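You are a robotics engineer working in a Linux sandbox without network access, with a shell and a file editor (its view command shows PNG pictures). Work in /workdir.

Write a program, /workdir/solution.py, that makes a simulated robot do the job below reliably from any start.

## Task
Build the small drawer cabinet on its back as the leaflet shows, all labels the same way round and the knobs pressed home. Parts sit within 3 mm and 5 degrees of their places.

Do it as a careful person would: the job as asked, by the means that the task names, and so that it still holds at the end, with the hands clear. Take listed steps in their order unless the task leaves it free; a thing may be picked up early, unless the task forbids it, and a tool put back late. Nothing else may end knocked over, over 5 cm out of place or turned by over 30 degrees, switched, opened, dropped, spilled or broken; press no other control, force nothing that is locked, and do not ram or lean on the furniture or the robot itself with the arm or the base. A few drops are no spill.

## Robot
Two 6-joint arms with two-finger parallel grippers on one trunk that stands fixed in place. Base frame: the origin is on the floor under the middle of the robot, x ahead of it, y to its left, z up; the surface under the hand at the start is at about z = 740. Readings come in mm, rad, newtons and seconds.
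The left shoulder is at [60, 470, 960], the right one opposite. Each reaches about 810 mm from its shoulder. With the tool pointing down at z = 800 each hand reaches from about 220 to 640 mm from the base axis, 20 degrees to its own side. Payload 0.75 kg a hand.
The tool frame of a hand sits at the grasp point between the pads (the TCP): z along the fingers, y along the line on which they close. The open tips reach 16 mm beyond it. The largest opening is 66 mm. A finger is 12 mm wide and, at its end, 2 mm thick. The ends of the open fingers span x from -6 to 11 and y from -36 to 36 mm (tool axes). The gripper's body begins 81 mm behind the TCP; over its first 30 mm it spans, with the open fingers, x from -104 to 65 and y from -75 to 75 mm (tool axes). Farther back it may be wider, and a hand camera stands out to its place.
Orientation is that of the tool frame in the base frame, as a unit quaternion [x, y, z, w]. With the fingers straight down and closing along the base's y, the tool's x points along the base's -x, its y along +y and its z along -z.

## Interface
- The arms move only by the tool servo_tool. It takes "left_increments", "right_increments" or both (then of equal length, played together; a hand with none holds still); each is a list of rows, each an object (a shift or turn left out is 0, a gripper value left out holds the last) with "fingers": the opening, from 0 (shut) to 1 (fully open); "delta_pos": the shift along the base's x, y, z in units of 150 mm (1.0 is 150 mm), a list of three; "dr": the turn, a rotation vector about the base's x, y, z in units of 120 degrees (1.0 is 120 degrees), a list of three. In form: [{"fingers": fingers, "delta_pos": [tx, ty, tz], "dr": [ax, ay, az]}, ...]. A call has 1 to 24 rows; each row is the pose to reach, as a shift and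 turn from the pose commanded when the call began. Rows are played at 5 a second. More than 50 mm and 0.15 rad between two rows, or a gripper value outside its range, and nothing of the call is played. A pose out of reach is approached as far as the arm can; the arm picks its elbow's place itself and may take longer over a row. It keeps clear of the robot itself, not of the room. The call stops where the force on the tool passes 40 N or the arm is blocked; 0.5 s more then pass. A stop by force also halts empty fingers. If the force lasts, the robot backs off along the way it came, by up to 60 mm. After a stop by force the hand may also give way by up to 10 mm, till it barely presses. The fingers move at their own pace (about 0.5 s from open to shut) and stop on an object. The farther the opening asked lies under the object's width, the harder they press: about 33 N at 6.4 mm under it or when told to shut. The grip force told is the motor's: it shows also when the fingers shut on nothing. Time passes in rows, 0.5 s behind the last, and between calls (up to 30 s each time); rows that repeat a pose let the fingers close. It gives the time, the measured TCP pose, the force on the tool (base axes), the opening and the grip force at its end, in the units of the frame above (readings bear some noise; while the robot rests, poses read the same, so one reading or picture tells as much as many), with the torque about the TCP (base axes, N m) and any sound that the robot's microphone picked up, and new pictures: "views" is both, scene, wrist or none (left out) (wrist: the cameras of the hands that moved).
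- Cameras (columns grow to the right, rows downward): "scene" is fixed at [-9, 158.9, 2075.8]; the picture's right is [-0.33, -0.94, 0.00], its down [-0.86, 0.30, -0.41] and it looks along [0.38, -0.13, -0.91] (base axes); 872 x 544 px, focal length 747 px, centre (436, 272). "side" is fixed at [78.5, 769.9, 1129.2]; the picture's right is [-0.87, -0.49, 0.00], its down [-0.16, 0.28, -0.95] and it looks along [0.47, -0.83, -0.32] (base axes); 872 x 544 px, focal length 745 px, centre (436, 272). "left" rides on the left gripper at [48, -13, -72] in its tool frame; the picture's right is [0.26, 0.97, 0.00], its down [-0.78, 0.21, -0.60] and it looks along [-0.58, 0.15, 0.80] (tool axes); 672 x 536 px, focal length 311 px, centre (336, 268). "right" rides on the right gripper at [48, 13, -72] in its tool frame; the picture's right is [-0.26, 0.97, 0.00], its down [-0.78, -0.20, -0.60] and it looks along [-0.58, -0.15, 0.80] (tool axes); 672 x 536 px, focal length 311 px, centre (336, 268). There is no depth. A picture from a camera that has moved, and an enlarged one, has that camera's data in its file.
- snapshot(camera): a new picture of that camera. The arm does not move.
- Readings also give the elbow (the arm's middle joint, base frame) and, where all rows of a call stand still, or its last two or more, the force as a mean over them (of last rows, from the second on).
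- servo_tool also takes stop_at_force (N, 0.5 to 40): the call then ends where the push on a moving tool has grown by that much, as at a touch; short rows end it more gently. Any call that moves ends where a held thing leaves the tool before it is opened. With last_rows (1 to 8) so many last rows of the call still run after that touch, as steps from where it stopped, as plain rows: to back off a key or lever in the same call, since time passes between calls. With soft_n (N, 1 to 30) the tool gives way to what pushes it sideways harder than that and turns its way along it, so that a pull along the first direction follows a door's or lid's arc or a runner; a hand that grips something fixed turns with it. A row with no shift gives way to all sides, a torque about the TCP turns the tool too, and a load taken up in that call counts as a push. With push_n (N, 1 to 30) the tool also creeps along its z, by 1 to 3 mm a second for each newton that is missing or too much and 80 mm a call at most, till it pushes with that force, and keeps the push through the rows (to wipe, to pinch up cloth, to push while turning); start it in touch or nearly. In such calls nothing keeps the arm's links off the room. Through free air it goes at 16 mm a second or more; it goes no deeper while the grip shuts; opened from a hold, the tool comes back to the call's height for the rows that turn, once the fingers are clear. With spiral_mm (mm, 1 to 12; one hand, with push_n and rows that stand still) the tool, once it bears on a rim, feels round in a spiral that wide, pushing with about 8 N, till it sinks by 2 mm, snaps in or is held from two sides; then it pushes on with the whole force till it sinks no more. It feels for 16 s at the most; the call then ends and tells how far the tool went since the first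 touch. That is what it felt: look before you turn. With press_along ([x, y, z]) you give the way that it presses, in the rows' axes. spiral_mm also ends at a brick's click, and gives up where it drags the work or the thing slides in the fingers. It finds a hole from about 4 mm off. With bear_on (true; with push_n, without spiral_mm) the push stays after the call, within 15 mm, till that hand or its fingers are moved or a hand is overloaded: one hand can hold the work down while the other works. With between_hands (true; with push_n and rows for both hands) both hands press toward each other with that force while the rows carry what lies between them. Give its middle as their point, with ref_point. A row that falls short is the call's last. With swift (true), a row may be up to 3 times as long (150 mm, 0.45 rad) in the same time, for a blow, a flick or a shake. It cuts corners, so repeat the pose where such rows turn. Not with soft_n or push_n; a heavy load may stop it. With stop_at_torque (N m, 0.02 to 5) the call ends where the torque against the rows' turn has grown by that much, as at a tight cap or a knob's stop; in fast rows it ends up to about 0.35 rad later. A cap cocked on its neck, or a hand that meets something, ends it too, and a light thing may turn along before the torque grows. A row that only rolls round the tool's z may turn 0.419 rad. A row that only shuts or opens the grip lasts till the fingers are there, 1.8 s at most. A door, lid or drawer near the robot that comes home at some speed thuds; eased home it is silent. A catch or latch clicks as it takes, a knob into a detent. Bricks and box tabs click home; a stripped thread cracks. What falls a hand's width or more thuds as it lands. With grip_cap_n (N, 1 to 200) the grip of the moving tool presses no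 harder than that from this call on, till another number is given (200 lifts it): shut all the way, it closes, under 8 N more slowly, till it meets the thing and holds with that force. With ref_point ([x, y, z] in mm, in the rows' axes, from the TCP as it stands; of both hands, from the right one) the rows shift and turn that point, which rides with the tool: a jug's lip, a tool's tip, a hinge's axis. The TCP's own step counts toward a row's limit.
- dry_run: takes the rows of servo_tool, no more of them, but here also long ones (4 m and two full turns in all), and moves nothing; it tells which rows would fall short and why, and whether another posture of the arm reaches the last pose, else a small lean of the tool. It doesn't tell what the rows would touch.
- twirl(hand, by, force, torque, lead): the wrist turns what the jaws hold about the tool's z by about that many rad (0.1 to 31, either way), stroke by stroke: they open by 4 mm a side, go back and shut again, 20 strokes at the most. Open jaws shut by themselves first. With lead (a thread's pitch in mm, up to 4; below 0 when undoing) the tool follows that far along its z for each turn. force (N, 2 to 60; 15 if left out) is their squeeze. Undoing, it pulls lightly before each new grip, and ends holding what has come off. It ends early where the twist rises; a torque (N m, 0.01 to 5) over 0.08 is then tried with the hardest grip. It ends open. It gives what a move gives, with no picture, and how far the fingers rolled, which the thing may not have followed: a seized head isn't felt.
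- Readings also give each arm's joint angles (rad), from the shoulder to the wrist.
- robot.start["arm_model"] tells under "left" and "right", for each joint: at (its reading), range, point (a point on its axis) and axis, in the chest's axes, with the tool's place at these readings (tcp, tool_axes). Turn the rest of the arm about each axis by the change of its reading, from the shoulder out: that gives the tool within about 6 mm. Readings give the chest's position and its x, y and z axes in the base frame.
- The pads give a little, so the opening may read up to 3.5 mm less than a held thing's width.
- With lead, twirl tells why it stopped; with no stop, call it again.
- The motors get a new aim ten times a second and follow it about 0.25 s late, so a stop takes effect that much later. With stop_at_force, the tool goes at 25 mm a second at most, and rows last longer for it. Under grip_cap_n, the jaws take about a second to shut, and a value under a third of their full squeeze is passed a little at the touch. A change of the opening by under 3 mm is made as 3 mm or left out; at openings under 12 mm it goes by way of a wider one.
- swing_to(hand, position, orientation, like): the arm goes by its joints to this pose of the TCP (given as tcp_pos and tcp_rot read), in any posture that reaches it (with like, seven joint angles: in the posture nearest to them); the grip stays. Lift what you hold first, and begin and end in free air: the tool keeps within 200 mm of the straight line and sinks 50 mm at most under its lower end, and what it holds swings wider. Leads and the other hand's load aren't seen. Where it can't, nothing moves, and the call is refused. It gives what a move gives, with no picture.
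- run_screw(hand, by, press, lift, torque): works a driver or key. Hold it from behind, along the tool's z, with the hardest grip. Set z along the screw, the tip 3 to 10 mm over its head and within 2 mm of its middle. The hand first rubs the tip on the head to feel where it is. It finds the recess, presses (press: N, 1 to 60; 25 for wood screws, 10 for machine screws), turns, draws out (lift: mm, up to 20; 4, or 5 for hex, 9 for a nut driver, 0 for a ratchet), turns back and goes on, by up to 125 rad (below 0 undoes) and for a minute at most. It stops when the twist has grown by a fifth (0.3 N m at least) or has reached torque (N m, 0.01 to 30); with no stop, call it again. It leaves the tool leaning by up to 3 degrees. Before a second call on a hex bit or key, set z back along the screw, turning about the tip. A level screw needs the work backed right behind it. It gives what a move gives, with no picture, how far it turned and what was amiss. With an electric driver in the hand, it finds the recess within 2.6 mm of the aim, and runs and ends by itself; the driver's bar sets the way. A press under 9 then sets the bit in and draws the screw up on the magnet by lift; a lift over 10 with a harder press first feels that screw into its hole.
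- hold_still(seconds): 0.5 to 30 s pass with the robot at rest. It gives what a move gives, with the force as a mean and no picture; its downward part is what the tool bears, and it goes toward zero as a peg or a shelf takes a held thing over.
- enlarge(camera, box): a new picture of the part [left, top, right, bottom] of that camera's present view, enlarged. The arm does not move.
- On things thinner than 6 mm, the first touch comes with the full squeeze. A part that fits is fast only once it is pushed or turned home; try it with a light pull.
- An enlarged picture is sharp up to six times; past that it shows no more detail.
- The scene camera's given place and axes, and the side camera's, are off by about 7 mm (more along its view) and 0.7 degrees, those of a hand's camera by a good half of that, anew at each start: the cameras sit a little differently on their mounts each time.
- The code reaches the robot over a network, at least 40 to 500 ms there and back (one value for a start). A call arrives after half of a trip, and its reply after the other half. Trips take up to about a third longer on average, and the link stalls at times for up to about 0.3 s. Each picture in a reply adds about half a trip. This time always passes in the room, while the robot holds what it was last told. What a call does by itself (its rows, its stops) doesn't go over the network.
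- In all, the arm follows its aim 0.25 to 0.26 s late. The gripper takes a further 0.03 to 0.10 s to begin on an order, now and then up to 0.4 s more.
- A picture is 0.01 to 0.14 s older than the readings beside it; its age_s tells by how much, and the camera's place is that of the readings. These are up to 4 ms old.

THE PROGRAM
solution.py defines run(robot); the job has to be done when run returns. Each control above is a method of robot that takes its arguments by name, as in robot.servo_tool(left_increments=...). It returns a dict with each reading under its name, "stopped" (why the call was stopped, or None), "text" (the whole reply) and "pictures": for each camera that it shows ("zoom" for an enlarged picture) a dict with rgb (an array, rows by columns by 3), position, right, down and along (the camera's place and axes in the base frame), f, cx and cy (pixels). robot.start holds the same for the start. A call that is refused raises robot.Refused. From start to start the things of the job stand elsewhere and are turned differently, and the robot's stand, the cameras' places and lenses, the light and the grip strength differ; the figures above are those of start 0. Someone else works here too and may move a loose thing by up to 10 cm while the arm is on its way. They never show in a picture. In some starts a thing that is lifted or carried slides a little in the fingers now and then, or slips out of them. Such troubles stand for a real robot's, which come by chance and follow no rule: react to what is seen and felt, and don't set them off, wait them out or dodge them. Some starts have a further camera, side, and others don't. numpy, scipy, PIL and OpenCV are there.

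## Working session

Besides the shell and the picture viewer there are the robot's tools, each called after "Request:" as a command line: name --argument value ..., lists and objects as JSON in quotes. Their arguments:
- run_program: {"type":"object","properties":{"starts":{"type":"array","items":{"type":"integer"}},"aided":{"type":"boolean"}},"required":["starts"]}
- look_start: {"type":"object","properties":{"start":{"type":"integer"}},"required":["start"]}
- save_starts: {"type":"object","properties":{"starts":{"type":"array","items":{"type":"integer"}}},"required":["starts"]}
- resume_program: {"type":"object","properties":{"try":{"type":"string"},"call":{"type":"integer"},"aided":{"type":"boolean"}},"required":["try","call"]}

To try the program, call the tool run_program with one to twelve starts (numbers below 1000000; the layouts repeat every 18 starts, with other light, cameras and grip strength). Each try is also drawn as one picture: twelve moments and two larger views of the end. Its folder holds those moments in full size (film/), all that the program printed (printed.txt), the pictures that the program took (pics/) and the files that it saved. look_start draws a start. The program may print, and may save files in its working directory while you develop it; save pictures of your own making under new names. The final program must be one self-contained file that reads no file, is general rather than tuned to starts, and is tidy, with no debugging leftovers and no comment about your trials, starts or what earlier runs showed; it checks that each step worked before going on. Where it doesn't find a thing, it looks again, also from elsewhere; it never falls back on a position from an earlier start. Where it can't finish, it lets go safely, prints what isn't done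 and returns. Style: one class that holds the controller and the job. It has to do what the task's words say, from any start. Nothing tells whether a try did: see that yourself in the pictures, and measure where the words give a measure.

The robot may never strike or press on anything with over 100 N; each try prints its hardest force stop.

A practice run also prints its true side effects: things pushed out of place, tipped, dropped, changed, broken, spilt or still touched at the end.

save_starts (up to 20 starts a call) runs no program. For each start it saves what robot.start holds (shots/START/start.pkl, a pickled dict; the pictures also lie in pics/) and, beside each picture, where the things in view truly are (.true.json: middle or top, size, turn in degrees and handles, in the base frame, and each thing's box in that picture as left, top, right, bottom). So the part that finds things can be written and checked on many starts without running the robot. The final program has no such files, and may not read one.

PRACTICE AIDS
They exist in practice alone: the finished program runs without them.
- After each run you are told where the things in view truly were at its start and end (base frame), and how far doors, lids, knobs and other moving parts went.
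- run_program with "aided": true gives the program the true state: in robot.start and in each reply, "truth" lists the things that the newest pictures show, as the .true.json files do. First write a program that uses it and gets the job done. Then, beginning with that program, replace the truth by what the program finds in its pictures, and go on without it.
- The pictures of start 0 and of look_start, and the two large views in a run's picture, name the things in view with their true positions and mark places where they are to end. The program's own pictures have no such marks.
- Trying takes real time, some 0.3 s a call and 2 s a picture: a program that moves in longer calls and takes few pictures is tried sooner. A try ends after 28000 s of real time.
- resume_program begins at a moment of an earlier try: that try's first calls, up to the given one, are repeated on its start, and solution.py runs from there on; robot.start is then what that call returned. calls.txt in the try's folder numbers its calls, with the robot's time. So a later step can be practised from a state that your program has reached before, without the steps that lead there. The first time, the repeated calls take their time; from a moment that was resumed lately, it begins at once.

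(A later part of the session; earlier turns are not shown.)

```bash
cd /workdir && cat p/a_geom.py p/b_kit.py
```

```text
"""Builds the small drawer cabinet on its back with two arms and their hand cameras.

Lengths are in mm. A pose is a 4 x 4 matrix, and a box is the matrix that maps the cube
[-1, 1]^3 onto it. Most helpers take whole stacks of them.
"""
from collections import Counter
from itertools import product
from types import SimpleNamespace as Record

import cv2
import numpy as np
from scipy.optimize import least_squares, linear_sum_assignment
from scipy.spatial.transform import Rotation

X, Y, Z = np.eye(3)
CUBE = np.array([(x, y, z) for x in (-1, 1) for y in (-1, 1) for z in (-1, 1)], float)
NO_BOXES, SPECK = np.zeros((0, 4, 4)), np.eye(4)[None]


# ---------------------------------------------------------------------------- geometry

def pose(axes=np.eye(3), place=np.zeros(3)):
    T = np.zeros(np.broadcast_shapes(np.shape(axes)[:-2], np.shape(place)[:-1]) + (4, 4))
    T[..., :3, :3], T[..., :3, 3], T[..., 3, 3] = axes, place, 1
    return T


def spin(vector):
    vector = np.asarray(vector, float)
    return Rotation.from_rotvec(vector.reshape(-1, 3)).as_matrix().reshape(vector.shape + (3,))


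def unspin(axes):
    return Rotation.from_matrix(axes.reshape(-1, 3, 3)).as_rotvec().reshape(axes.shape[:-1])


def shift(x=0, y=0, z=0):
    return pose(place=np.stack(np.broadcast_arrays(x, y, z), -1))


def turn(axis, degrees):
    return pose(spin(np.radians(degrees)[..., None] * axis))


def flat(x, y, z, degrees):
    return shift(x, y, z) @ turn(Z, degrees)


def twist(six):
    return pose(spin(six[..., 3:]), six[..., :3])


def untwist(T):
    return np.concatenate([T[..., :3, 3], unspin(T[..., :3, :3])], -1)


def inv(T):
    back = np.swapaxes(T[..., :3, :3], -1, -2)
    return pose(back, -(back @ T[..., :3, 3:])[..., 0])


def apply(T, points):
    return np.atleast_2d(points) @ np.swapaxes(T[..., :3, :3], -1, -2) + T[..., None, :3, 3]


def at(T):
    return T[..., :3, 3]


def heading(vector):
    return np.degrees(np.arctan2(vector[..., 1], vector[..., 0]))


def tilt(T):
    return np.degrees(np.arccos(np.clip(T[..., 2, 2], -1, 1)))


def wrap(degrees, period=360):
    return (degrees + period / 2) % period - period / 2


def norm(vector):
    return np.linalg.norm(vector, axis=-1)


def grid(*ranges):
    return [a.ravel() for a in np.meshgrid(*ranges, indexing="ij")]


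def between(A, B, share):
    """The poses at these shares of the straight way from A to B."""
    share = np.asarray(share, float)[..., None]
    return pose(A[:3, :3] @ spin(share * unspin(A[:3, :3].T @ B[:3, :3])), at(A) + share * (at(B) - at(A)))


def boxes(*spans):
    """Boxes from rows of x0, x1, y0, y1, z0, z1."""
    spans = np.reshape(spans, (-1, 3, 2)).astype(float)
    return pose(np.eye(3) * np.ptp(spans, axis=2)[:, None] / 2, spans.mean(2))


def grown(some, margin):
    some = some.copy()
    some[..., :3, :3] *= 1 + margin / np.linalg.norm(some[..., :3, :3], axis=-2, keepdims=True)
    return some


def gap(movers, others, far=40.0):
    """For each stack of boxes in movers, its least distance from the others (separating axes)."""
    if len(movers) > 250:
        return np.concatenate([gap(movers[k:k + 250], others, far) for k in range(0, len(movers), 250)])
    out = np.full(len(movers), far)
    a, b = np.linalg.norm(movers[..., :3, :3], axis=-2), np.linalg.norm(others[:, :3, :3], axis=-2)
    axes = others[:, :3, :3] / b[:, None]
    offsets = np.einsum("pnmi,mij->pnmj", at(movers)[:, :, None] - at(others), axes, optimize=True)
    p, n, m = np.nonzero(norm(np.maximum(abs(offsets) - b, 0)) - norm(a)[..., None] < far)
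    a, b, t = a[p, n], b[m], offsets[p, n, m]
    R = np.swapaxes(axes[m], 1, 2) @ (movers[p, n, :3, :3] / a[:, None])
    S, i, j = abs(R), [1, 2, 0], [2, 0, 1]
    faces = abs(t) - b - (S * a[:, None]).sum(2)
    own_faces = abs((R * t[..., None]).sum(1)) - a - (S * b[..., None]).sum(1)
    crossed = (abs(t[:, j, None] * R[:, i] - t[:, i, None] * R[:, j]) - 0.05
               - b[:, i, None] * S[:, j] - b[:, j, None] * S[:, i]
               - a[:, None, i] * S[..., j] - a[:, None, j] * S[..., i]) / np.sqrt(np.maximum(1 - R * R, 1e-6))
    np.minimum.at(out, p, np.hstack([faces, own_faces, crossed.reshape(-1, 9)]).max(1))
    return out


def hidden(eye, points, screens):
    """Which points lie in or behind any of the boxes, seen from the eye."""
    back = np.linalg.inv(screens)
    origin = apply(back, eye[None]).astype(np.float32)
    rays = ((points - eye) @ np.swapaxes(back[:, :3, :3], 1, 2) + 1e-9).astype(np.float32)
    middle, half = -origin / rays, 1 / abs(rays)
    enter, leave = (middle - half).max(2), (middle + half).min(2)
    return ((enter < leave) & (enter > 0) & (enter < 1)).any(0)


# ---------------------------------------------------------------------------- the kit
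# A part's frame has its origin in the middle of its underside and x along its length.

TABLE = 740.0
BOARD_TOP, GROOVE_FLOOR, CARCASS_TOP = 12.0, 4.0, 100.0
GROOVE_X, HOUSINGS = 95.5, (-81.0, -27.0, 27.0, 81.0)
RACK_FLOOR, RACK_SLOTS = 8.0, 36.0 * np.arange(-3, 4)
TRAY_TOP, TRAY_HOLES = 12.0, np.array([(-128, y, 12.0) for y in range(-100, 101, 50)])
# A knob from its peg's tip upward, in round slices: bottom, top, radius.
KNOB_SLICES = np.array([(0, 6, 3.6), (6, 7.3, 6.4), (7.3, 13, 5.1), (13, 15, 7.2), (15, 22.3, 9), (22.3, 24, 8)])
KNOB_PROFILE = np.array([(0, 3.4), (0.7, 3.95), (5.99, 3.95), (6, 6.45), (11.4, 5.1), (15.2, 9), (21.4, 9), (23.1, 8), (24, 5.1)])
NO_SIDE = np.zeros(3)


def outline(x0, x1, y0, y1, z, bright=1):
    """The edges of a level rectangle, each with the side on which the picture is brighter."""
    return [((x0, y0, z), (x1, y0, z), bright * Y), ((x0, y1, z), (x1, y1, z), -bright * Y),
            ((x0, y0, z), (x0, y1, z), bright * X), ((x1, y0, z), (x1, y1, z), -bright * X)]


def posts(xs, ys, z0, z1):
    return [((x, y, z0), (x, y, z1), NO_SIDE) for x in xs for y in ys]


def make_shape(kind, size, edges, solid=None, marks=(), step=3.0):
    """A part's hull, the boxes that hide things, points along its edges, and telling bright-dark pairs."""
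    hull = boxes((-size[0] / 2, size[0] / 2, -size[1] / 2, size[1] / 2, 0, size[2]))
    rows = []
    for a, b, bright in edges:
        a, b = np.array(a, float), np.array(b, float)
        count = max(1, int(norm(b - a) / step))
        rows += [(a + (b - a) * (k + 0.5) / count, (b - a) / norm(b - a), bright) for k in range(count)]
    points, along, bright = np.swapaxes(rows, 0, 1)
    return Record(kind=kind, size=np.array(size, float), hull=hull, points=points, along=along, bright=bright,
                  solid=grown(hull if solid is None else boxes(*solid), -0.12),
                  marks=np.array(marks or [(NO_SIDE, NO_SIDE)], float))


def corners(shape, T, scale=1):
    """The corners of a part's hull at these poses; every second one is a top corner."""
    return apply(T @ shape.hull[0], CUBE * scale)


def board_shape():
    edges = outline(-111, 111, -99, 99, BOARD_TOP)
    for x in (-GROOVE_X, GROOVE_X):
        edges += outline(x - 4.8, x + 4.8, -89.3, 89.3, BOARD_TOP, -1)
    return make_shape("board", (222, 198, BOARD_TOP), edges, step=4.0)


def side_shape():
    """The housings face +y."""
    ends = [-89] + [x + d for x in HOUSINGS for d in (-3.3, 3.3)] + [89]
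    front, _, *short = outline(-89, 89, -4.5, 4.5, 96)
    edges = [front] + short + posts((-89, 89), (-4.5, 4.5), 0, 96) + outline(-89, 89, -4.5, 4.5, 0, 0)[:2]
    solid = [(-89, 89, -4.5, 1.5, 0, 96)]
    for x0, x1 in zip(ends[::2], ends[1::2]):
        solid.append((x0, x1, -4.5, 4.5, 0, 96))
        edges.append(((x0, 4.5, 96), (x1, 4.5, 96), -Y))
    for x in HOUSINGS:
        back, _, *cheeks = outline(x - 3.3, x + 3.3, 1.5, 4.5, 96, -1)
        edges += [back] + cheeks + posts((x - 3.3, x + 3.3), (4.5,), 0, 96)
    marks = [((x + s * 5.6, 3, 96), (x + s, 3, 96)) for x in HOUSINGS for s in (-1, 1)]
    return make_shape("side", (178, 9, 96), edges, solid, marks)


def panel_shape(kind, length, slot=None, marks=()):
    a = length / 2
    edges = posts((-a, a), (-3, 3), 0, 88) + outline(-a, a, -3, 3, 0, 0)[:2]
    if slot is None:
        return make_shape(kind, (length, 6, 88), edges + outline(-a, a, -3, 3, 88))
    edges += posts((-3.3, 3.3), (-3, 3), *slot) + outline(-3.3, 3.3, -3, 3, 44, 0)[:2]
    for x0, x1 in [(-a, -3.3), (3.3, a)] if slot[1] == 88 else [(-a, a)]:
        edges += outline(x0, x1, -3, 3, 88)
    solid = [(-a, -3.3, -3, 3, 0, 88), (3.3, a, -3, 3, 0, 88), (-a, a, -3, 3, 44 - slot[0], 88 - slot[0])]
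    return make_shape(kind, (length, 6, 88), edges, solid, marks)


def ring(radius, z, bright, count=12):
    """The edges of a level circle; bright is 1 where its inside is the brighter side."""
    rim = apply(turn(Z, np.arange(count + 1) * 360 / count), X)[:, 0] * radius / np.cos(np.pi / count)
    return [(a + z * Z, b + z * Z, -bright * (a + b)) for a, b in zip(rim, rim[1:])]


def drawer_shape(length):
    """It stands on its back with the coloured front on top; the label lies toward -y, the open side toward +y."""
    a = length / 2
    edges = (outline(-a, a, -23.5, 23.5, 88, 0) + outline(-a, a, -23.5, 23.5, 82, 0) + outline(-a, a, -23.5, 21.5, 0, 0)
             + posts((-a, a), (-23.5, 21.5), 0, 82) + outline(-22, 22, -20.5, -11.5, 88) + ring(4, 88, 0)
             + posts((4 - a, a - 4), (21.5,), 5, 82) + outline(4 - a, a - 4, 0, 21.5, 5, 0)[1:2])
    solid = [(-a, a, -23.5, 23.5, 82, 88), (-a, a, -23.5, -19.5, 0, 88), (-a, a, -23.5, 21.5, 0, 5),
             (-a, 4 - a, -23.5, 21.5, 0, 88), (a - 4, a, -23.5, 21.5, 0, 88)]
    shape = make_shape("drawer", (length, 47, 88), edges, solid)
    xs, ys, zs = np.linspace(8 - a, a - 8, int(a / 6)), (-15, -5, 5, 15), range(12, 80, 12)
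    shape.painted = np.vstack([np.transpose(g) for g in (
        grid(xs, ys[1:], (82, 88)), grid(xs, (-23.5, 23.5), 85), grid((-a, a), ys, 85))])
    shape.bare = np.vstack([np.transpose(g) for g in (
        grid(xs, (-23.5, -19.5), zs), grid(xs, ys, (0, 5)), grid((-a, 4 - a, a - 4, a), ys, zs))])
    return shape


def knob_shape():
    """It stands on the tip of its peg. Its edges depend on the view."""
    solid = [(-r * a, r * a, -r * b, r * b, low, high) for low, high, r in ((0.7, 6, 3.9), (6, 15, 5), (15.2, 21.4, 9))
             for a, b in ((0.92, 0.38), (0.7, 0.7), (0.38, 0.92))]
    return make_shape("knob", (18, 18, 24), ring(9, 20, 0), solid)


def knob_outline(eye):
    """The points of a knob that lie on its outline as seen from this place in its frame."""
    z, angle = grid(np.union1d(KNOB_PROFILE[:, 0], np.arange(0, 24, 0.8)), np.arange(0, 360, 4) + heading(eye))
    outward = apply(turn(Z, angle), X)[:, 0]
    points = outward * np.interp(z, *KNOB_PROFILE.T)[:, None] + z[:, None] * Z
    rays, steps = (points - eye) / norm(points - eye)[:, None], np.arange(-5, 5.1, 0.25)
    lines = points[:, None] + rays[:, None] * (steps * abs(steps))[:, None]
    grazing = np.nonzero((np.interp(lines[..., 2], *KNOB_PROFILE.T, 0, 0) - norm(lines[..., :2])).max(1) < 0.015)[0]
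    some = grazing[np.unique(np.cross(rays[grazing], eye) // 0.6, axis=0, return_index=True)[1]]
    return Record(points=points[some], along=np.cross(Z, outward[some]), bright=0 * outward[some])


def knob_resting(degrees):
    """The pose of a knob whose head rests over the origin, its axis so many degrees from upright."""
    T = turn(Y, degrees) @ shift(z=-18)
    return shift(z=-apply(T, KNOB_PROFILE @ (Z, X))[..., 2].min(-1)) @ T


BOARD, SIDE = board_shape(), side_shape()
PLAIN = panel_shape("plain panel", 187)
SLOTTED = panel_shape("slotted panel", 187, (44, 88),
                      [((s * 7, y, 88), (s * 1.5, y, 88)) for s in (-1, 1) for y in (-1, 1)])
UPRIGHT = panel_shape("upright", 101, (0, 44),
                      [((s * 45, 0, 88), (s * x, 0, 88)) for s in (-1, 1) for x in (56, 65, 75, 85)])
RACK = make_shape("rack", (200, 250, 30), outline(-100, 100, -125, 125, RACK_FLOOR, 0),
                  [(-100, 100, -125, 125, 0, RACK_FLOOR), (-45, 45, -125, 125, 0, 30)])
TRAY = make_shape("tray", (300, 250, TRAY_TOP), outline(-150, 150, -125, 125, TRAY_TOP, 0), step=5.0)
LEAFLET = make_shape("leaflet", (4, 420, 297), posts((0,), (-210, 210), 0, 297) + outline(0, 1, -210, 210, 0, 0)[2:3])
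DRAWER, WIDE_DRAWER = drawer_shape(87), drawer_shape(181)
FRONT = make_shape("label and hole", (1, 1, 1), outline(-22, 22, -20.2, -11.2, 88.35, 0) + ring(4.27, 88, -1, 40), step=1.0)
KNOB = knob_shape()
CABINET = boxes((-111, 111, -99, 99, 0, CARCASS_TOP + 18))
FRONTS = boxes((-100, 100, -89, 89, CARCASS_TOP, CARCASS_TOP + 18))
KNOB_LYING = knob_resting(73)
# The drawers as the leaflet places them: name, shape, x and y on the board.
DRAWERS = [("wide", WIDE_DRAWER, 0, -54), ("green", DRAWER, -47, 0), ("blue", DRAWER, 47, 0),
           ("red", DRAWER, -47, 54), ("yellow", DRAWER, 47, 54)]
# Colours, counted from the table's: ranges of log red/green, log blue/green and log green.
TINTS = {"table": [(-0.12, 0.1, -0.13, 0.1, -1.2, 0.6)],
         "wide": [(0.06, 0.23, 0.07, 0.32, -0.4, 9), (0.06, 0.36, 0.02, 0.32, 0.25, 9)],
         "green": [(-9, -0.1, -9, -0.08, -9, 9)],
         "blue": [(-9, 0.1, 0.34, 9, -9, 9)],
         "red": [(0.75, 9, -0.3, 0.3, -9, 9)],
         "yellow": [(0.15, 0.6, -9, -0.34, 0.12, 9), (0.15, 0.7, -9, -0.9, -9, 9)],
         "tray": [(0.3, 0.75, -0.45, 0.02, -1.5, 0.05)],
         "knob": [(0.18, 0.55, -0.35, 0.1, -9, 9)],
         "paper": [(0.12, 0.36, -0.03, 0.2, 0.15, 9)]}


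# ---------------------------------------------------------------------------- the robot

JOINTS = [0, 1, 3, 4, 5, 6]
# What each joint lags by (rad): a fixed part, and a part for each mm that the wrist is held out.
SAG = np.array([(0, 3.1, -8, 0, -1, 0), (0, -0.0475, 0, 0, 0, 0)]) * 1e-3
FRICTION = np.array([(2.2, 0, 5.8, 2, 2.4, 2), (0, 0.029, 0, 0, 0, 0)]) * 1e-3
STIFFNESS = np.array([43, 265, 227, 10, 37, 10]) * 1e3  # N mm for each rad of lag
OFFSET_SPREAD = (0.015, 0.012, 0.012, 0.04, 0.025, 0.045)  # how far the joints may be off their readings, rad
TIP, FULL_OPENING = 16.0, 66.0
PALM = boxes((-19, 21, -76, 76, -96, -70), (-36, 34, -76, 76, -99, -93), (-39, 26, -23, 23, -132, -86),
             (-114, -39, -23, 23, -139, -92), (20, 68, -28, 28, -95, -68), (-36, 36, -36, 36, -215, -130))
# A finger in slices: x0, x1, how far its inner and outer faces stand from the opening, z0, z1.
FINGER = np.array([(-3.5, 9.5, 0, 4.5, 10, 16), (-7, 12, 0.5, 7.5, 4, 10), (-10, 14, 1, 11, -4, 4),
                   (-13, 18, 2, 16, -14, -4), (-19, 23, 3, 21, -28, -14), (-26, 31, 4, 27, -70, -28)])
ROBOT_BODY = boxes((-200, 180, -640, 640, 700, 835), (-60, 150, 380, 560, 835, 910),
                   (-60, 150, -560, -380, 835, 910), (-200, 60, -120, 120, 835, 1700))
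WALL = boxes((-400, 1000, -800, -605, 700, 1700))  # the table's right end stands at a wall


def fingertip_shape():
    """The outline of the fully open fingertips, as a hand's camera sees it."""
    edges = []
    for mirror in (1, 1, 1), (1, -1, 1):
        a, b, c, d, e = np.array([(11.5, 42.85, 0), (8.26, 36, 16.1), (8.26, 32.8, 16.1), (-1.2, 32.8, 16.1),
                                  (-7.16, 34.45, 0)]) * mirror
        edges += [(a, b, X), (c, d, -Y * mirror), (d, e, -Y * mirror)]
    return make_shape("fingertips", (1, 1, 1), edges, step=1.0)


FINGERTIPS = fingertip_shape()
PINCH, APPROACH, RETREAT = 12.0, 55.0, 40.0  # how far beyond the TCP the fingers pinch, and how far back a grip begins and ends


def pinches(xs, leans, heights, width, opening, near=35, tolerance=1.5, sink=0.0, cants=(0,)):
    """Tool poses that close across a part's y from above and lean along its length: as they take it, and as they hold it.

    The hand settles within the tolerance when it is near, and then goes lower than the pose by the sink.
    It may come canted crosswise by some degrees; the part then tips into line as the fingers shut.
    """
    x, lean, half_turn, height, cant = grid(xs, leans, (0, 180), heights, cants)
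    holds = shift(x, 0, height) @ turn(Y, lean) @ turn(Z, half_turn) @ turn(X, 180) @ shift(-3.5, 0, -PINCH)
    return Record(holds=holds, takes=shift(z=height) @ turn(X, cant) @ shift(z=-height) @ holds,
                  width=width, opening=opening, near=near, tolerance=tolerance, sink=sink,
                  cost=(x / 70) ** 2 + (lean / 55) ** 2 + abs(cant) / 6 + (height - height[0]) / 12,
                  few=(x * lean >= 0) & np.isin(abs(x), (0, max(xs))) & np.isin(abs(lean), (0, 15, 25, 35, 45))
                  & (height == height[0]))


def reframed(grips, *frames, costs=0, alike=False):
    """The same grips in each of these frames. A part that is alike in all of them is held the same way."""
    frames = np.reshape(frames, (-1, 1, 4, 4))
    holds = np.broadcast_to(np.eye(4), frames.shape) @ grips.holds if alike else frames @ grips.holds
    return Record(**{**vars(grips), "holds": holds.reshape(-1, 4, 4), "takes": (frames @ grips.takes).reshape(-1, 4, 4),
                     "cost": (np.broadcast_to(costs, len(frames))[:, None] + grips.cost).ravel()})


def chosen(grips, some):
    return Record(**{**vars(grips), "holds": grips.holds[some], "takes": grips.takes[some], "cost": grips.cost[some]})


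# The board is held by a rim beside a groove. Where the hand lacks room, it leans over the board.
BOARD_GRIPS = [reframed(pinches(range(-70, 71, 10), (-25, -15, 0, 15, 25), 0, 10.7, 17.5, 12, 0.7),
                        turn(Z, np.array([90, -90])) @ shift(0, 105.2, BOARD_TOP - 0.5 - lean / 20) @ turn(X, lean))
               for lean in (0, 8, 14)]
STANDING_KNOB_GRIPS = reframed(pinches([0], (-30, -15, 0, 15, 30), 19, 18, 32, 30, 0.7),
                               turn(Z, np.arange(0, 180, 30)), alike=True)
LYING_KNOB_GRIPS = pinches([0], (-27, -35, -43), 19.5, 18, 30, 30, 0.7, sink=1.0)


def knob_carrying_grips(T):
    """For a knob that lies so: across its head, squarely or askew, and if it lies flat also end to end."""
    level = inv(knob_resting(tilt(T)))
    head = pinches((0, 2), range(-60, 46, 15), 9, 18, 27, 30, 0.7, sink=2.0)
    ends = pinches([0], range(-30, 31, 10), 9, 24, 36, 30, 0.7, sink=5.0)
    return [reframed(head, level @ turn(Z, np.array([-25, 0, 25])), costs=(1, 0, 1)),
            reframed(ends, level @ flat(-5.7, 0, 0, 90), costs=0.5)][:1 + int(tilt(T) < 95)]


def drawer_carrying_grips(shape):
    """Across the front or the back, through the open side round an end wall, and canted across the front."""
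    a, wall = shape.size[0] / 2, pose(np.column_stack([Z, X, Y]), 44 * Z)
    return [reframed(pinches((15 - a, 0, a - 15), range(-60, 61, 10), 82, 47, 64), np.eye(4), shift(z=88) @ turn(Y, 180)),
            reframed(pinches((-20, -10, 0), range(-60, 61, 10), 4, 4, 22), shift(2 - a) @ wall, shift(a - 2) @ wall),
            pinches((20 - a, 0, a - 20), range(-30, 31, 15), 81, 47, 65, cants=(-14, 14))]


# ---------------------------------------------------------------------------- the leaflet's steps
# The fits are tighter than the arms are exact. So a part goes in with one bottom corner first, is pressed
# lightly against the walls at that corner, and only then is set straight.

def leaning(corner, steps):
    """Poses of a part, counted from its place, that lead with one bottom corner.

    A step holds how far the part dips toward that corner lengthwise and crosswise (degrees), the corner's
    shift outward, lengthwise and crosswise, and upward (mm), and its push outward and downward (N).
    The crosswise dip turns about the height given with the corner.
    """
    (sx, sy), (pitch, roll, x, y, z) = np.sign(corner[:2]), np.transpose(steps)[:5]
    end, flank = shift(corner[0]), shift(0, *corner[1:])
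    return shift(sx * x, sy * y, z) @ flank @ turn(X, -sy * roll) @ inv(flank) @ end @ turn(Y, sx * pitch) @ inv(end)


def askew(signs, steps):
    """Poses of a panel, counted from its place, from the crosswise shifts of both ends, and lengthwise and up."""
    (sx, sy), (a, b, x, z) = signs, np.transpose(steps)
    return flat(sx * x, sy * (a + b) / 2, z, sx * sy * np.degrees(np.arcsin((a - b) / PLAIN.size[0])))


def corner_place(name, shape, grips, homes, steps, corner=None, signs=((1, 1), (1, -1), (-1, 1), (-1, -1)), costs=0.0):
    leads = np.c_[signs, np.ones(len(signs))] * (corner or shape.size * (0.5, 0.5, 0))
    ways = [Record(home=home, corner=lead, poses=home @ leaning(lead, steps)) for home in homes for lead in leads]
    return Record(name=name, shape=shape, grips=grips, ways=ways, costs=costs, steps=np.array(steps),
                  leeway=np.full(len(steps), 6.0))


def side_place(sign):
    steps = [(4, 14, -5, -4, 20, 0, 0, 0), (4, 14, -5, -4, 4, 0, 0, 0), (4, 14, 0, 0, 3, 0.6, 0.6, 0.3),
             (4, 0, 0, 0, 0, 0.7, 0.4, 0.3), (0, 0, 0, 0, -1, 0.5, 0, 0.7), (0, 0, 0, 0, -1, 0, 0, 1.2)]
    return corner_place("side", SIDE, pinches(range(-40, 41, 10), range(-45, 46, 5), (72, 82), 9, 24, 40),
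                        [flat(sign * GROOVE_X, 0, GROOVE_FLOOR, sign * 90)], steps)


def panel_place(shape, y):
    """A panel goes down askew between the sides, then swings straight so that its ends latch into the housings."""
    ahead = 3 if abs(y) > 50 else 20
    steps = [(ahead, ahead - 64, 0, 100), (ahead, ahead - 64, 0, 74), (3, -42, 3, 74), (-1, -42, 3, 74), (0, -8, 0, 74),
             (0, 5, 0, 74), (0, -5, 0, 74), (5, 0, 0, 74), (-5, 0, 0, 74), (0, 0, 0, 74), (0, 0, 0, -1.5)]
    homes = [(flat(0, y, BOARD_TOP, angle), np.sign(y) * sign) for angle, sign in ((0, 1), (180, -1))]
    ways = [Record(home=home, poses=home @ askew((end, sign), steps)) for home, sign in homes for end in (1, -1)]
    xs = [x for x in range(-40, 41, 10) if shape is PLAIN or abs(x) > 15]
    return Record(name=shape.kind, shape=shape, grips=pinches(xs, range(-45, 46, 5), (64, 74), 6, 20, 40), ways=ways, costs=0.0)


def upright_place():
    steps = [(10, 10, -5, -3, 100, 0, 0, 0), (10, 10, -5, -3, 84, 0, 0, 0), (10, 10, -0.2, -3, 84, 0.7, 0, 0),
             (8, 10, -1.2, -3, 76, 0.5, 0, 1), (4, 10, -0.5, -3, 74, 0.3, 0, 1), (0, 10, 0, -3, 66, 0, 0, 0),
             (0, 10, 0, -3, 50, 0, 0, 0), (0, 10, 0, -3, 43.4, 0, 0, 0), (0, 10, 0, 0, 42.5, 0, 0.8, 1),
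             (0, 5, 0, 0, 41, 0, 0.8, 1), (0, 0, 0, 0, 36, 0, 0.3, 1), (0, 0, 0, 0, -1, 0, 0, 0.5)]
    return corner_place("upright", UPRIGHT, pinches(range(-35, 36, 5), range(-45, 46, 5), (64, 74), 6, 20, 40),
                        [flat(0, HOUSINGS[2], BOARD_TOP, angle) for angle in (90, -90)], steps, (50.5, 3, 44))


def drawer_place(colour, shape, x, y):
    """The fingers stay above the carcass: the drawer slides down the last bit by itself."""
    dip = np.degrees(np.arcsin(12 / shape.size[0]))
    steps = [(dip, 14, -5, -4, 100, 0, 0, 0), (dip, 14, -5, -4, 82, 0, 0, 0), (dip, 14, 0, -4, 82, 0.7, 0, 0),
             (0, 14, 0, -4, 82, 0.7, 0, 0), (0, 14, 0, 0, 82, 0.2, 0.7, 0), (0, 0, 0, 0, 81, 0, 0.7, 0.3),
             (0, 0, 0, 0, 70, 0, 0.3, 0.5), (0, 0, 0, 0, 14.5, 0, 0.5, 0)]
    return corner_place(colour + " drawer", shape, pinches(range(-20, 21, 10), range(-35, 36, 5), 82, 47, 62),
                        [shift(x, y, BOARD_TOP)], steps, signs=((1, -1), (-1, -1)), costs=(0.5 * (x > 0), 0.5 * (x < 0)))


def knob_place(colour, x, y):
    """A knob dips only toward a finger: any other way, it would roll between the pads."""
    steps = [(0, 25, 0, -1.8, 17, 0, 0, 0), (0, 25, 0, -1.8, 3.5, 0, 0, 0), (0, 25, 0, -1.4, 3.5, 0, 0, 1.2),
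             (0, 25, 0, 0, 3, 0, 0.55, 1.4), (0, 10, 0, 0, 3, 0, 0.35, 1.2), (0, 0, 0, 0, 2, 0, 0, 1.2),
             (0, 0, 0, 0, -1, 0, 0, 1.0)]
    homes = flat(x, y, BOARD_TOP + 82, np.arange(0, 360, 15))
    place = corner_place("knob", KNOB, STANDING_KNOB_GRIPS, homes, steps, (0, 3.5, 0), [(0, 1)])
    place.drawer, place.leeway[5] = colour + " drawer", 2.3
    return place


CARCASS = ([side_place(1), side_place(-1)] + [panel_place(PLAIN, HOUSINGS[k]) for k in (0, 3, 1)]
           + [panel_place(SLOTTED, HOUSINGS[2]), upright_place()])
CELLS = [drawer_place(*row) for row in DRAWERS]
HOLES = [knob_place(colour, x, y) for colour, _, x, y in DRAWERS]

# Where the right hand's camera looks for drawers and knobs, first and then further, and where they are sought.
TRAY_SIDE = [(340, -120), (350, -300), (480, -420), (500, -290), (640, -320), (570, -180)]
WHOLE_TABLE = [(340, -480), (620, -480), (450, -150), (330, 0), (560, -40), (680, -230)]
LOOSE_AREA = (200, 780, -590, 200)

# Rounds of an edge fit: search width (px), number of guesses, their spread, shrinking tolerances (px).
FINE = [(4, 1, 0.0, (2, 1.5, 1.5)), (4, 1, 0.0, (1.5, 1.5))]
NEAR = [(12, 40, 0.7, (5, 4, 3, 2, 2))] + FINE
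WIDE = [(40, 150, 1.0, (12, 8, 6, 4, 3, 3)), (10, 30, 0.2, (4, 3, 2, 2))] + FINE


def freedom(mm, rad, up=None, tilt=None):
    """How far a pose may be off: three shifts and three turns in its own axes."""
    tilt = rad if tilt is None else tilt
    return np.array([mm, mm, mm if up is None else up, tilt, tilt, rad], float)


class Setback(Exception):
    """A step did not work out."""
```

```bash
cd /workdir && cat p/c_arm.py
```

```text
class CabinetBuilder:
    """The controller of both arms, and the job."""

    def __init__(self, robot):
        self.robot = robot
        self.random = np.random.default_rng(0)
        self.left, self.right = self.arms = [self.make_arm(name) for name in ("left", "right")]
        self.things = []
        self.room = np.concatenate([ROBOT_BODY, WALL, boxes((180, 1000, -900, 900, 700, TABLE))])
        self.unexplored = boxes((180, 1000, -900, 900, TABLE, TABLE + 125), (580, 1000, -900, 900, TABLE, 1100))
        self.board = self.rack = self.tray = self.table_edge = self.site = None
        self.done, self.moves, self.snapped = [], Counter(), False
        self.sightings, self.album = [], []
        self.read(robot.start)
        for arm in self.arms:
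            picture = robot.start["pictures"][arm.name]
            arm.aim, arm.sent = arm.q, self.order(arm, arm.q)
            arm.mount = arm.told_mount = inv(arm.tool.local) @ self.camera_pose(picture)
            arm.lens, arm.frame = self.lens(picture), np.array(picture["rgb"].shape[1::-1])

    # ------------------------------------------------------------------------ frames

    @staticmethod
    def node(local, parent=None, **more):
        return Record(local=local, parent=parent, **more)

    def world(self, node, view=None):
        """The node's pose in the base frame: now, or with the hands where they were in a view."""
        if node.parent is not None:
            return self.world(node.parent, view) @ node.local
        hand = next((arm.name for arm in self.arms if arm.tool is node), None)
        return view.hands[hand] if view and hand else node.local

    def attach(self, node, parent):
        T = self.world(node)
        node.local, node.parent = T if parent is None else inv(self.world(parent)) @ T, parent

    def rides_on(self, node, carrier):
        return node is not None and (node is carrier or self.rides_on(node.parent, carrier))

    def add_thing(self, name, shape, T):
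        self.things.append(self.node(T, name=name, shape=shape))
        return self.things[-1]

    def named(self, name):
        return next((t for t in self.things if t.name == name), None)

    # ------------------------------------------------------------------------ kinematics
    # Joint angles q are the true ones: the motors' readings plus the calibrated offsets.

    def make_arm(self, name):
        model, chest = self.robot.start["arm_model"][name], np.array(self.robot.start["chest position"])
        angles, axes, points, limits = (np.array(model[k], float)[JOINTS] for k in ("at", "axis", "point", "range"))
        arm = Record(name=name, axes=axes / norm(axes)[:, None], points=points + chest, limits=limits,
                     offsets=np.zeros(6), base=np.eye(4), tool=self.node(np.eye(4)), held=None, grip=None,
                     sag=np.zeros(6), slack=np.zeros(6), in_step=False, fingers=FULL_OPENING, tips_sighting=None)
        links = self.links(arm, -angles)
        # With all angles at zero the arm stands straight up, every axis along one of the base's.
        arm.zero = links[5] @ pose(np.transpose(model["tool_axes"]), model["tcp"] + chest)
        arm.axes = np.round([L[:3, :3] @ a for L, a in zip(links, arm.axes)])
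        arm.points = np.array([apply(L, p)[0] for L, p in zip(links, arm.points)])
        arm.points[:, 1], arm.points[3:, 0] = arm.points[0, 1], arm.points[2, 0]
        arm.zero = pose(np.round(arm.zero[:3, :3]), (*arm.points[5, :2], arm.zero[2, 3]))
        arm.shoulder = arm.points[1]
        arm.limbs = pose(place=arm.shoulder) @ boxes((-35, 45, -45, 45, 80, 320), (25, 95, -40, 40, 270, 610))
        return arm

    @staticmethod
    def links(arm, q):
        T, links = np.eye(4), []
        for k in range(6):
            axes = spin(q[..., k, None] * arm.axes[k])
            T = T @ pose(axes, arm.points[k] - axes @ arm.points[k])
            links.append(T)
        return links

    def forward(self, arm, q):
        return self.links(arm, q)[5] @ arm.zero

    def inverse(self, arm, T):
        """The angles for a pose, elbow up and wrist bent down."""
        motion = T @ inv(arm.zero)
        upper, fore = arm.points[2] - arm.shoulder, arm.points[4] - arm.points[2]
        wrist = apply(motion, arm.points[4])[..., 0, :] - arm.shoulder
        a, b, lean = norm(upper), norm(fore), np.arctan2(upper[0], upper[2])
        bend = np.arccos(np.clip((norm(wrist) ** 2 - a * a - b * b) / (2 * a * b), -1, 1))
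        q = np.zeros(T.shape[:-2] + (6,))
        q[..., 0] = arm.axes[0, 2] * np.arctan2(wrist[..., 1], wrist[..., 0])
        q[..., 1] = (np.arctan2(norm(wrist[..., :2]), wrist[..., 2]) - lean
                     - np.arctan2(b * np.sin(bend), a + b * np.cos(bend)))
        q[..., 2] = bend + lean - np.arctan2(fore[0], fore[2])
        basis = np.column_stack([arm.axes[3], arm.axes[4], np.cross(arm.axes[3], arm.axes[4])])
        M = basis.T @ (inv(self.links(arm, q)[2]) @ motion)[..., :3, :3] @ basis
        q[..., 3] = np.arctan2(M[..., 1, 0], -M[..., 2, 0])
        q[..., 4] = np.arctan2(np.hypot(M[..., 1, 0], M[..., 2, 0]), M[..., 0, 0])
        q[..., 5] = np.arctan2(M[..., 0, 1], M[..., 0, 2]) * np.sign(arm.axes[3] @ arm.axes[5])
        return q

    def angles(self, arm, T):
        return self.inverse(arm, inv(arm.base) @ T)

    def tool_at(self, arm, q):
        return arm.base @ self.forward(arm, q)

    @staticmethod
    def ease(arm, q):
        """Above 0 where the arm can take up these angles; 1 where it has plenty of room."""
        q = q - arm.offsets
        low, high = arm.limits[:, 0] + 0.07, arm.limits[:, 1] - 0.07
        low[[0, 2, 3, 4]], high[[0, 2, 3]] = (-1.0, 0.52, -2.0, 0.2), (1.9, 2.6, 2.0)
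        return np.minimum((np.minimum(q - low, high - q) / (0.3, 0.3, 0.5, 0.3, 0.3, 0.3)).min(-1), 1)

    def ease_along(self, arm, qs):
        """The least ease along each list of angles; none where a joint would have to wrap round."""
        return np.where(abs(np.diff(qs, axis=-2)).max((-1, -2)) < 2, self.ease(arm, qs).min(-1), -1)

    def other(self, arm):
        return self.left if arm is self.right else self.right

    # ------------------------------------------------------------------------ keeping clear

    @staticmethod
    def hand_boxes(opening):
        finger = FINGER + np.array([0, 0, 1, 1, 0, 0]) * opening / 2
        return np.concatenate([boxes(*finger, *finger * (1, 1, -1, -1, 1, 1)), PALM])

    def arm_boxes(self, arm, q, opening=None, load=None):
        links = self.links(arm, q)
        hand = self.hand_boxes(arm.opening if opening is None else opening)
        hand = hand if load is None else np.concatenate([hand, load])
        limbs = np.stack([links[1] @ arm.limbs[0], links[3] @ arm.limbs[1]], -3)
        return arm.base @ np.concatenate([(links[5] @ arm.zero)[..., None, :, :] @ hand, limbs], -3)

    def obstacles(self, arm=None, skip=()):
        some = [self.room, self.unexplored]
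        some += [self.world(t) @ t.shape.hull for t in self.things
                 if not any(t is s for s in skip) and not (arm and t is arm.held)]
        if arm:
            some.append(self.arm_boxes(self.other(arm), self.other(arm).q))
        return np.concatenate(some)

    @staticmethod
    def load(arm):
        return arm.held.local @ arm.held.shape.hull if arm.held else None

    def clearance(self, arm, qs):
        return gap(self.arm_boxes(arm, qs, load=self.load(arm)), self.obstacles(arm))

    # ------------------------------------------------------------------------ moving

    def read(self, reply):
        self.snapped |= "snap" in (reply.get("heard") or "")
        for arm in self.arms:
            told = pose(Rotation.from_quat(reply[arm.name + "_tcp_rot"]).as_matrix(), reply[arm.name + "_tcp_pos"])
            arm.q = self.inverse(arm, told) + arm.offsets
            arm.tool.local = self.tool_at(arm, arm.q)
            arm.opening = reply[arm.name + "_opening"]
        return reply

    def order(self, arm, q):
        """What to tell the motors so that they come to these angles, against sag and friction."""
        wrist = apply(self.links(arm, q)[2], arm.points[4])[0] - arm.shoulder
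        load = np.array([1, norm(wrist[:2])])
        return q - arm.offsets + arm.sag + load @ SAG + load @ FRICTION * arm.slack

    def resync(self, arm):
        """Rows count from the commanded pose, which a stop changes; a swing sets it anew."""
        sent = self.order(arm, arm.q)
        T = self.forward(arm, sent)
        try:
            self.read(self.robot.swing_to(hand=arm.name, position=at(T).tolist(),
                                          orientation=Rotation.from_matrix(T[:3, :3]).as_quat().tolist(),
                                          like=np.insert(sent, 2, 0).tolist()))
        except self.robot.Refused:
            return
        arm.sent, arm.aim, arm.in_step = sent, arm.q, True

    def play(self, arm, path, fingers=None, limit=45.0, **options):
        """Runs through these joint angles, leading each joint by its sag and friction, in rows of limited length."""
        rows = [arm.sent]
        for q in path:
            arm.slack = np.clip(arm.slack + (q - arm.aim) / 0.001, -1, 1)
            arm.aim = q
            sent = self.order(arm, q)
            step = untwist(inv(self.forward(arm, rows[-1])) @ self.forward(arm, sent))
            count = int(max(norm(step[:3]) / limit, norm(step[3:]) / 0.135)) + 1
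            rows += list(np.linspace(rows[-1], sent, count + 1)[1:])
        rows = rows[1:]
        if fingers is not None:
            arm.fingers = float(np.clip(fingers, 0, FULL_OPENING))
        for chunk in np.array_split(np.array(rows), -(-len(rows) // 24)):
            origin, poses = self.forward(arm, arm.sent), self.forward(arm, chunk)
            shifts, turns = (at(poses) - at(origin)) / 150, unspin(poses[:, :3, :3] @ origin[:3, :3].T) / np.radians(120)
            increments = [dict(delta_pos=s.tolist(), dr=t.tolist(), fingers=arm.fingers / FULL_OPENING)
                          for s, t in zip(shifts, turns)]
            reply = self.read(self.robot.servo_tool(**{arm.name + "_increments": increments}, **options))
            arm.sent = chunk[-1]
            if reply["stopped"]:
                arm.sent, arm.aim, arm.slack, arm.in_step = arm.q - arm.offsets, arm.q, np.zeros(6), False
                raise Setback(f"the {arm.name} arm was stopped: {reply['stopped']}")
        return reply

    def learn_sag(self, arm):
        """In free air, what the joints lag by beyond the model is further sag."""
        arm.sag = np.clip(arm.sag + 0.6 * (arm.sent - self.order(arm, arm.q)), -0.02, 0.02)
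        arm.aim = arm.q

    def joint_steps(self, arm, stations, stride=32.0):
        path = []
        for a, b in zip(stations, stations[1:]):
            poses = self.forward(arm, np.linspace(a, b, 13))
            steps = untwist(inv(poses[:-1]) @ poses[1:])
            count = int(12 * max(norm(steps[:, :3]).max() / stride, norm(steps[:, 3:]).max() * 280 / stride)) + 1
            path += list(np.linspace(a, b, count + 1)[1:])

    def raised(self, arm, q, height):
        T = self.tool_at(arm, q)
        inward = (arm.shoulder - at(T)) * (1, 1, 0)
        options = self.angles(arm, pose(place=height * (Z + np.outer((0.2, 0.6, 1.2), inward / norm(inward)))) @ T)
        return next((o for o in options if self.ease(arm, o) > 0), q)

    def route(self, arm, goal):
        """A clear way through joint space, or None."""
        ends = self.clearance(arm, np.array([arm.q, goal]))
        for attempt in range(60 if ends[1] > 0 else 0):
            height = (0, 25, 60, 110, 170)[attempt % 5]
            stations = [arm.q, self.raised(arm, arm.q, height), self.raised(arm, goal, height), goal]
            if attempt >= 5:
                via = (stations[1] + stations[2]) / 2 + self.random.normal(size=6) * (0.3, 0.25, 0.3, 0.2, 0.2, 0.5)
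                if self.ease(arm, via) <= 0:
                    continue
                stations.insert(2, via)
            stations = stations if height else stations[:1] + stations[2:-2] + stations[-1:]
            dense = self.joint_steps(arm, stations, 12.0)
            # Little room at either end is put up with only near that end.
            rows = np.maximum(np.arange(len(dense)) - 6, 0)
            need = np.minimum(np.where(rows, max(ends[0], 2) + rows, ends[0]), ends[1] + rows[::-1])
            need = np.minimum(need - 2, 18 if attempt < 40 else 10)
            if (self.clearance(arm, dense) >= need).all():
                return self.joint_steps(arm, stations)
        return None

    def travel(self, arm, goal, path=None):
        """Goes to these joint angles through free air."""
        if not arm.in_step:
            self.resync(arm)
        if path is None:
            self.make_way(arm, goal[None], 40)
            path = self.route(arm, goal)
        if path is None and not self.other(arm).held and self.park(self.other(arm)):
            path = self.route(arm, goal)
        if path is None:
            raise Setback(f"no clear way for the {arm.name} arm")
        path = list(path)
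        if arm.held and len(path) > 2:
            path = [(2 * arm.q + path[0]) / 3] + path[:-1] + [(path[-2] + 2 * goal) / 3, goal]
        self.play(arm, path + [goal] * 2)
        self.learn_sag(arm)

    def rest_angles(self, arm):
        return self.angles(arm, flat(300, arm.shoulder[1] * 0.85, 1010, 0) @ turn(Y, 180))

    def park(self, arm):
        """Takes the arm to its own side, high above the table. Tells whether it had to move."""
        if not arm.in_step:
            self.resync(arm)
        goal = self.rest_angles(arm)
        path = self.route(arm, goal) if abs(goal - arm.q).max() > 0.1 else None
        if path is not None:
            self.play(arm, path)
        return path is not None

    def make_way(self, arm, qs, distance):
        """Parks the other arm if it is empty and nearer than this to where the arm is going."""
        other = self.other(arm)
        if not other.held and gap(self.arm_boxes(arm, qs, load=self.load(arm)), self.arm_boxes(other, other.q)).min() < distance:
            self.park(other)

    def glide(self, arm, *stations, stride=8.0, free=True, **options):
        """Moves the tool along straight lines through these poses. In touch with something, give free=False."""
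        poses = [self.tool_at(arm, arm.aim)]
        for T in stations:
            step = untwist(inv(poses[-1]) @ T)
            count = int(max(norm(step[:3]), 120 * norm(step[3:])) / stride) + 1
            poses += list(between(poses[-1], T, np.arange(1, count + 1) / count))
        path = self.angles(arm, np.array(poses[1:] + poses[-1:]))
        if self.ease(arm, path).min() < min(self.ease(arm, np.array([arm.q, arm.aim])).min() - 0.05, -0.15):
            raise Setback(f"out of the {arm.name} arm's reach")
        self.make_way(arm, path, 15)
        reply = self.play(arm, path, limit=1.3 * max(stride, 2), **options)
        if free:
            self.learn_sag(arm)
        return reply

    def loaded(self, arm, poses, points, forces):
        """What to aim at so that the soft arm, held at these poses, presses with these forces at these points."""
        q = self.angles(arm, poses)
        torques = [(L[..., :3, :3] @ axis * np.cross(points - apply(L, point)[..., 0, :], forces)).sum(-1)
                   for L, axis, point in zip(arm.base @ np.array(self.links(arm, q)), arm.axes, arm.points)]
        return self.tool_at(arm, q + np.stack(torques, -1) / STIFFNESS)

    def settle(self, arm, T, points=np.zeros((1, 3)), tolerance=0.8, height=1.5):
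        """In free air, corrects the tool's pose until these points of its frame are where T puts them."""
        for k in range(6):
            error = apply(arm.tool.local, points) - apply(T, points)
            if norm(error[:, :2]).max() < tolerance + 0.1 * k and abs(error[:, 2]).max() < height:
                return
            if k > 1 and norm(error).max() > 4:
                arm.sag = np.zeros(6)
                raise Setback(f"something is in the {arm.name} hand's way")
            self.glide(arm, T)

    def set_fingers(self, arm, opening, **options):
        return self.play(arm, [arm.aim] * 3, fingers=opening, **options)
```

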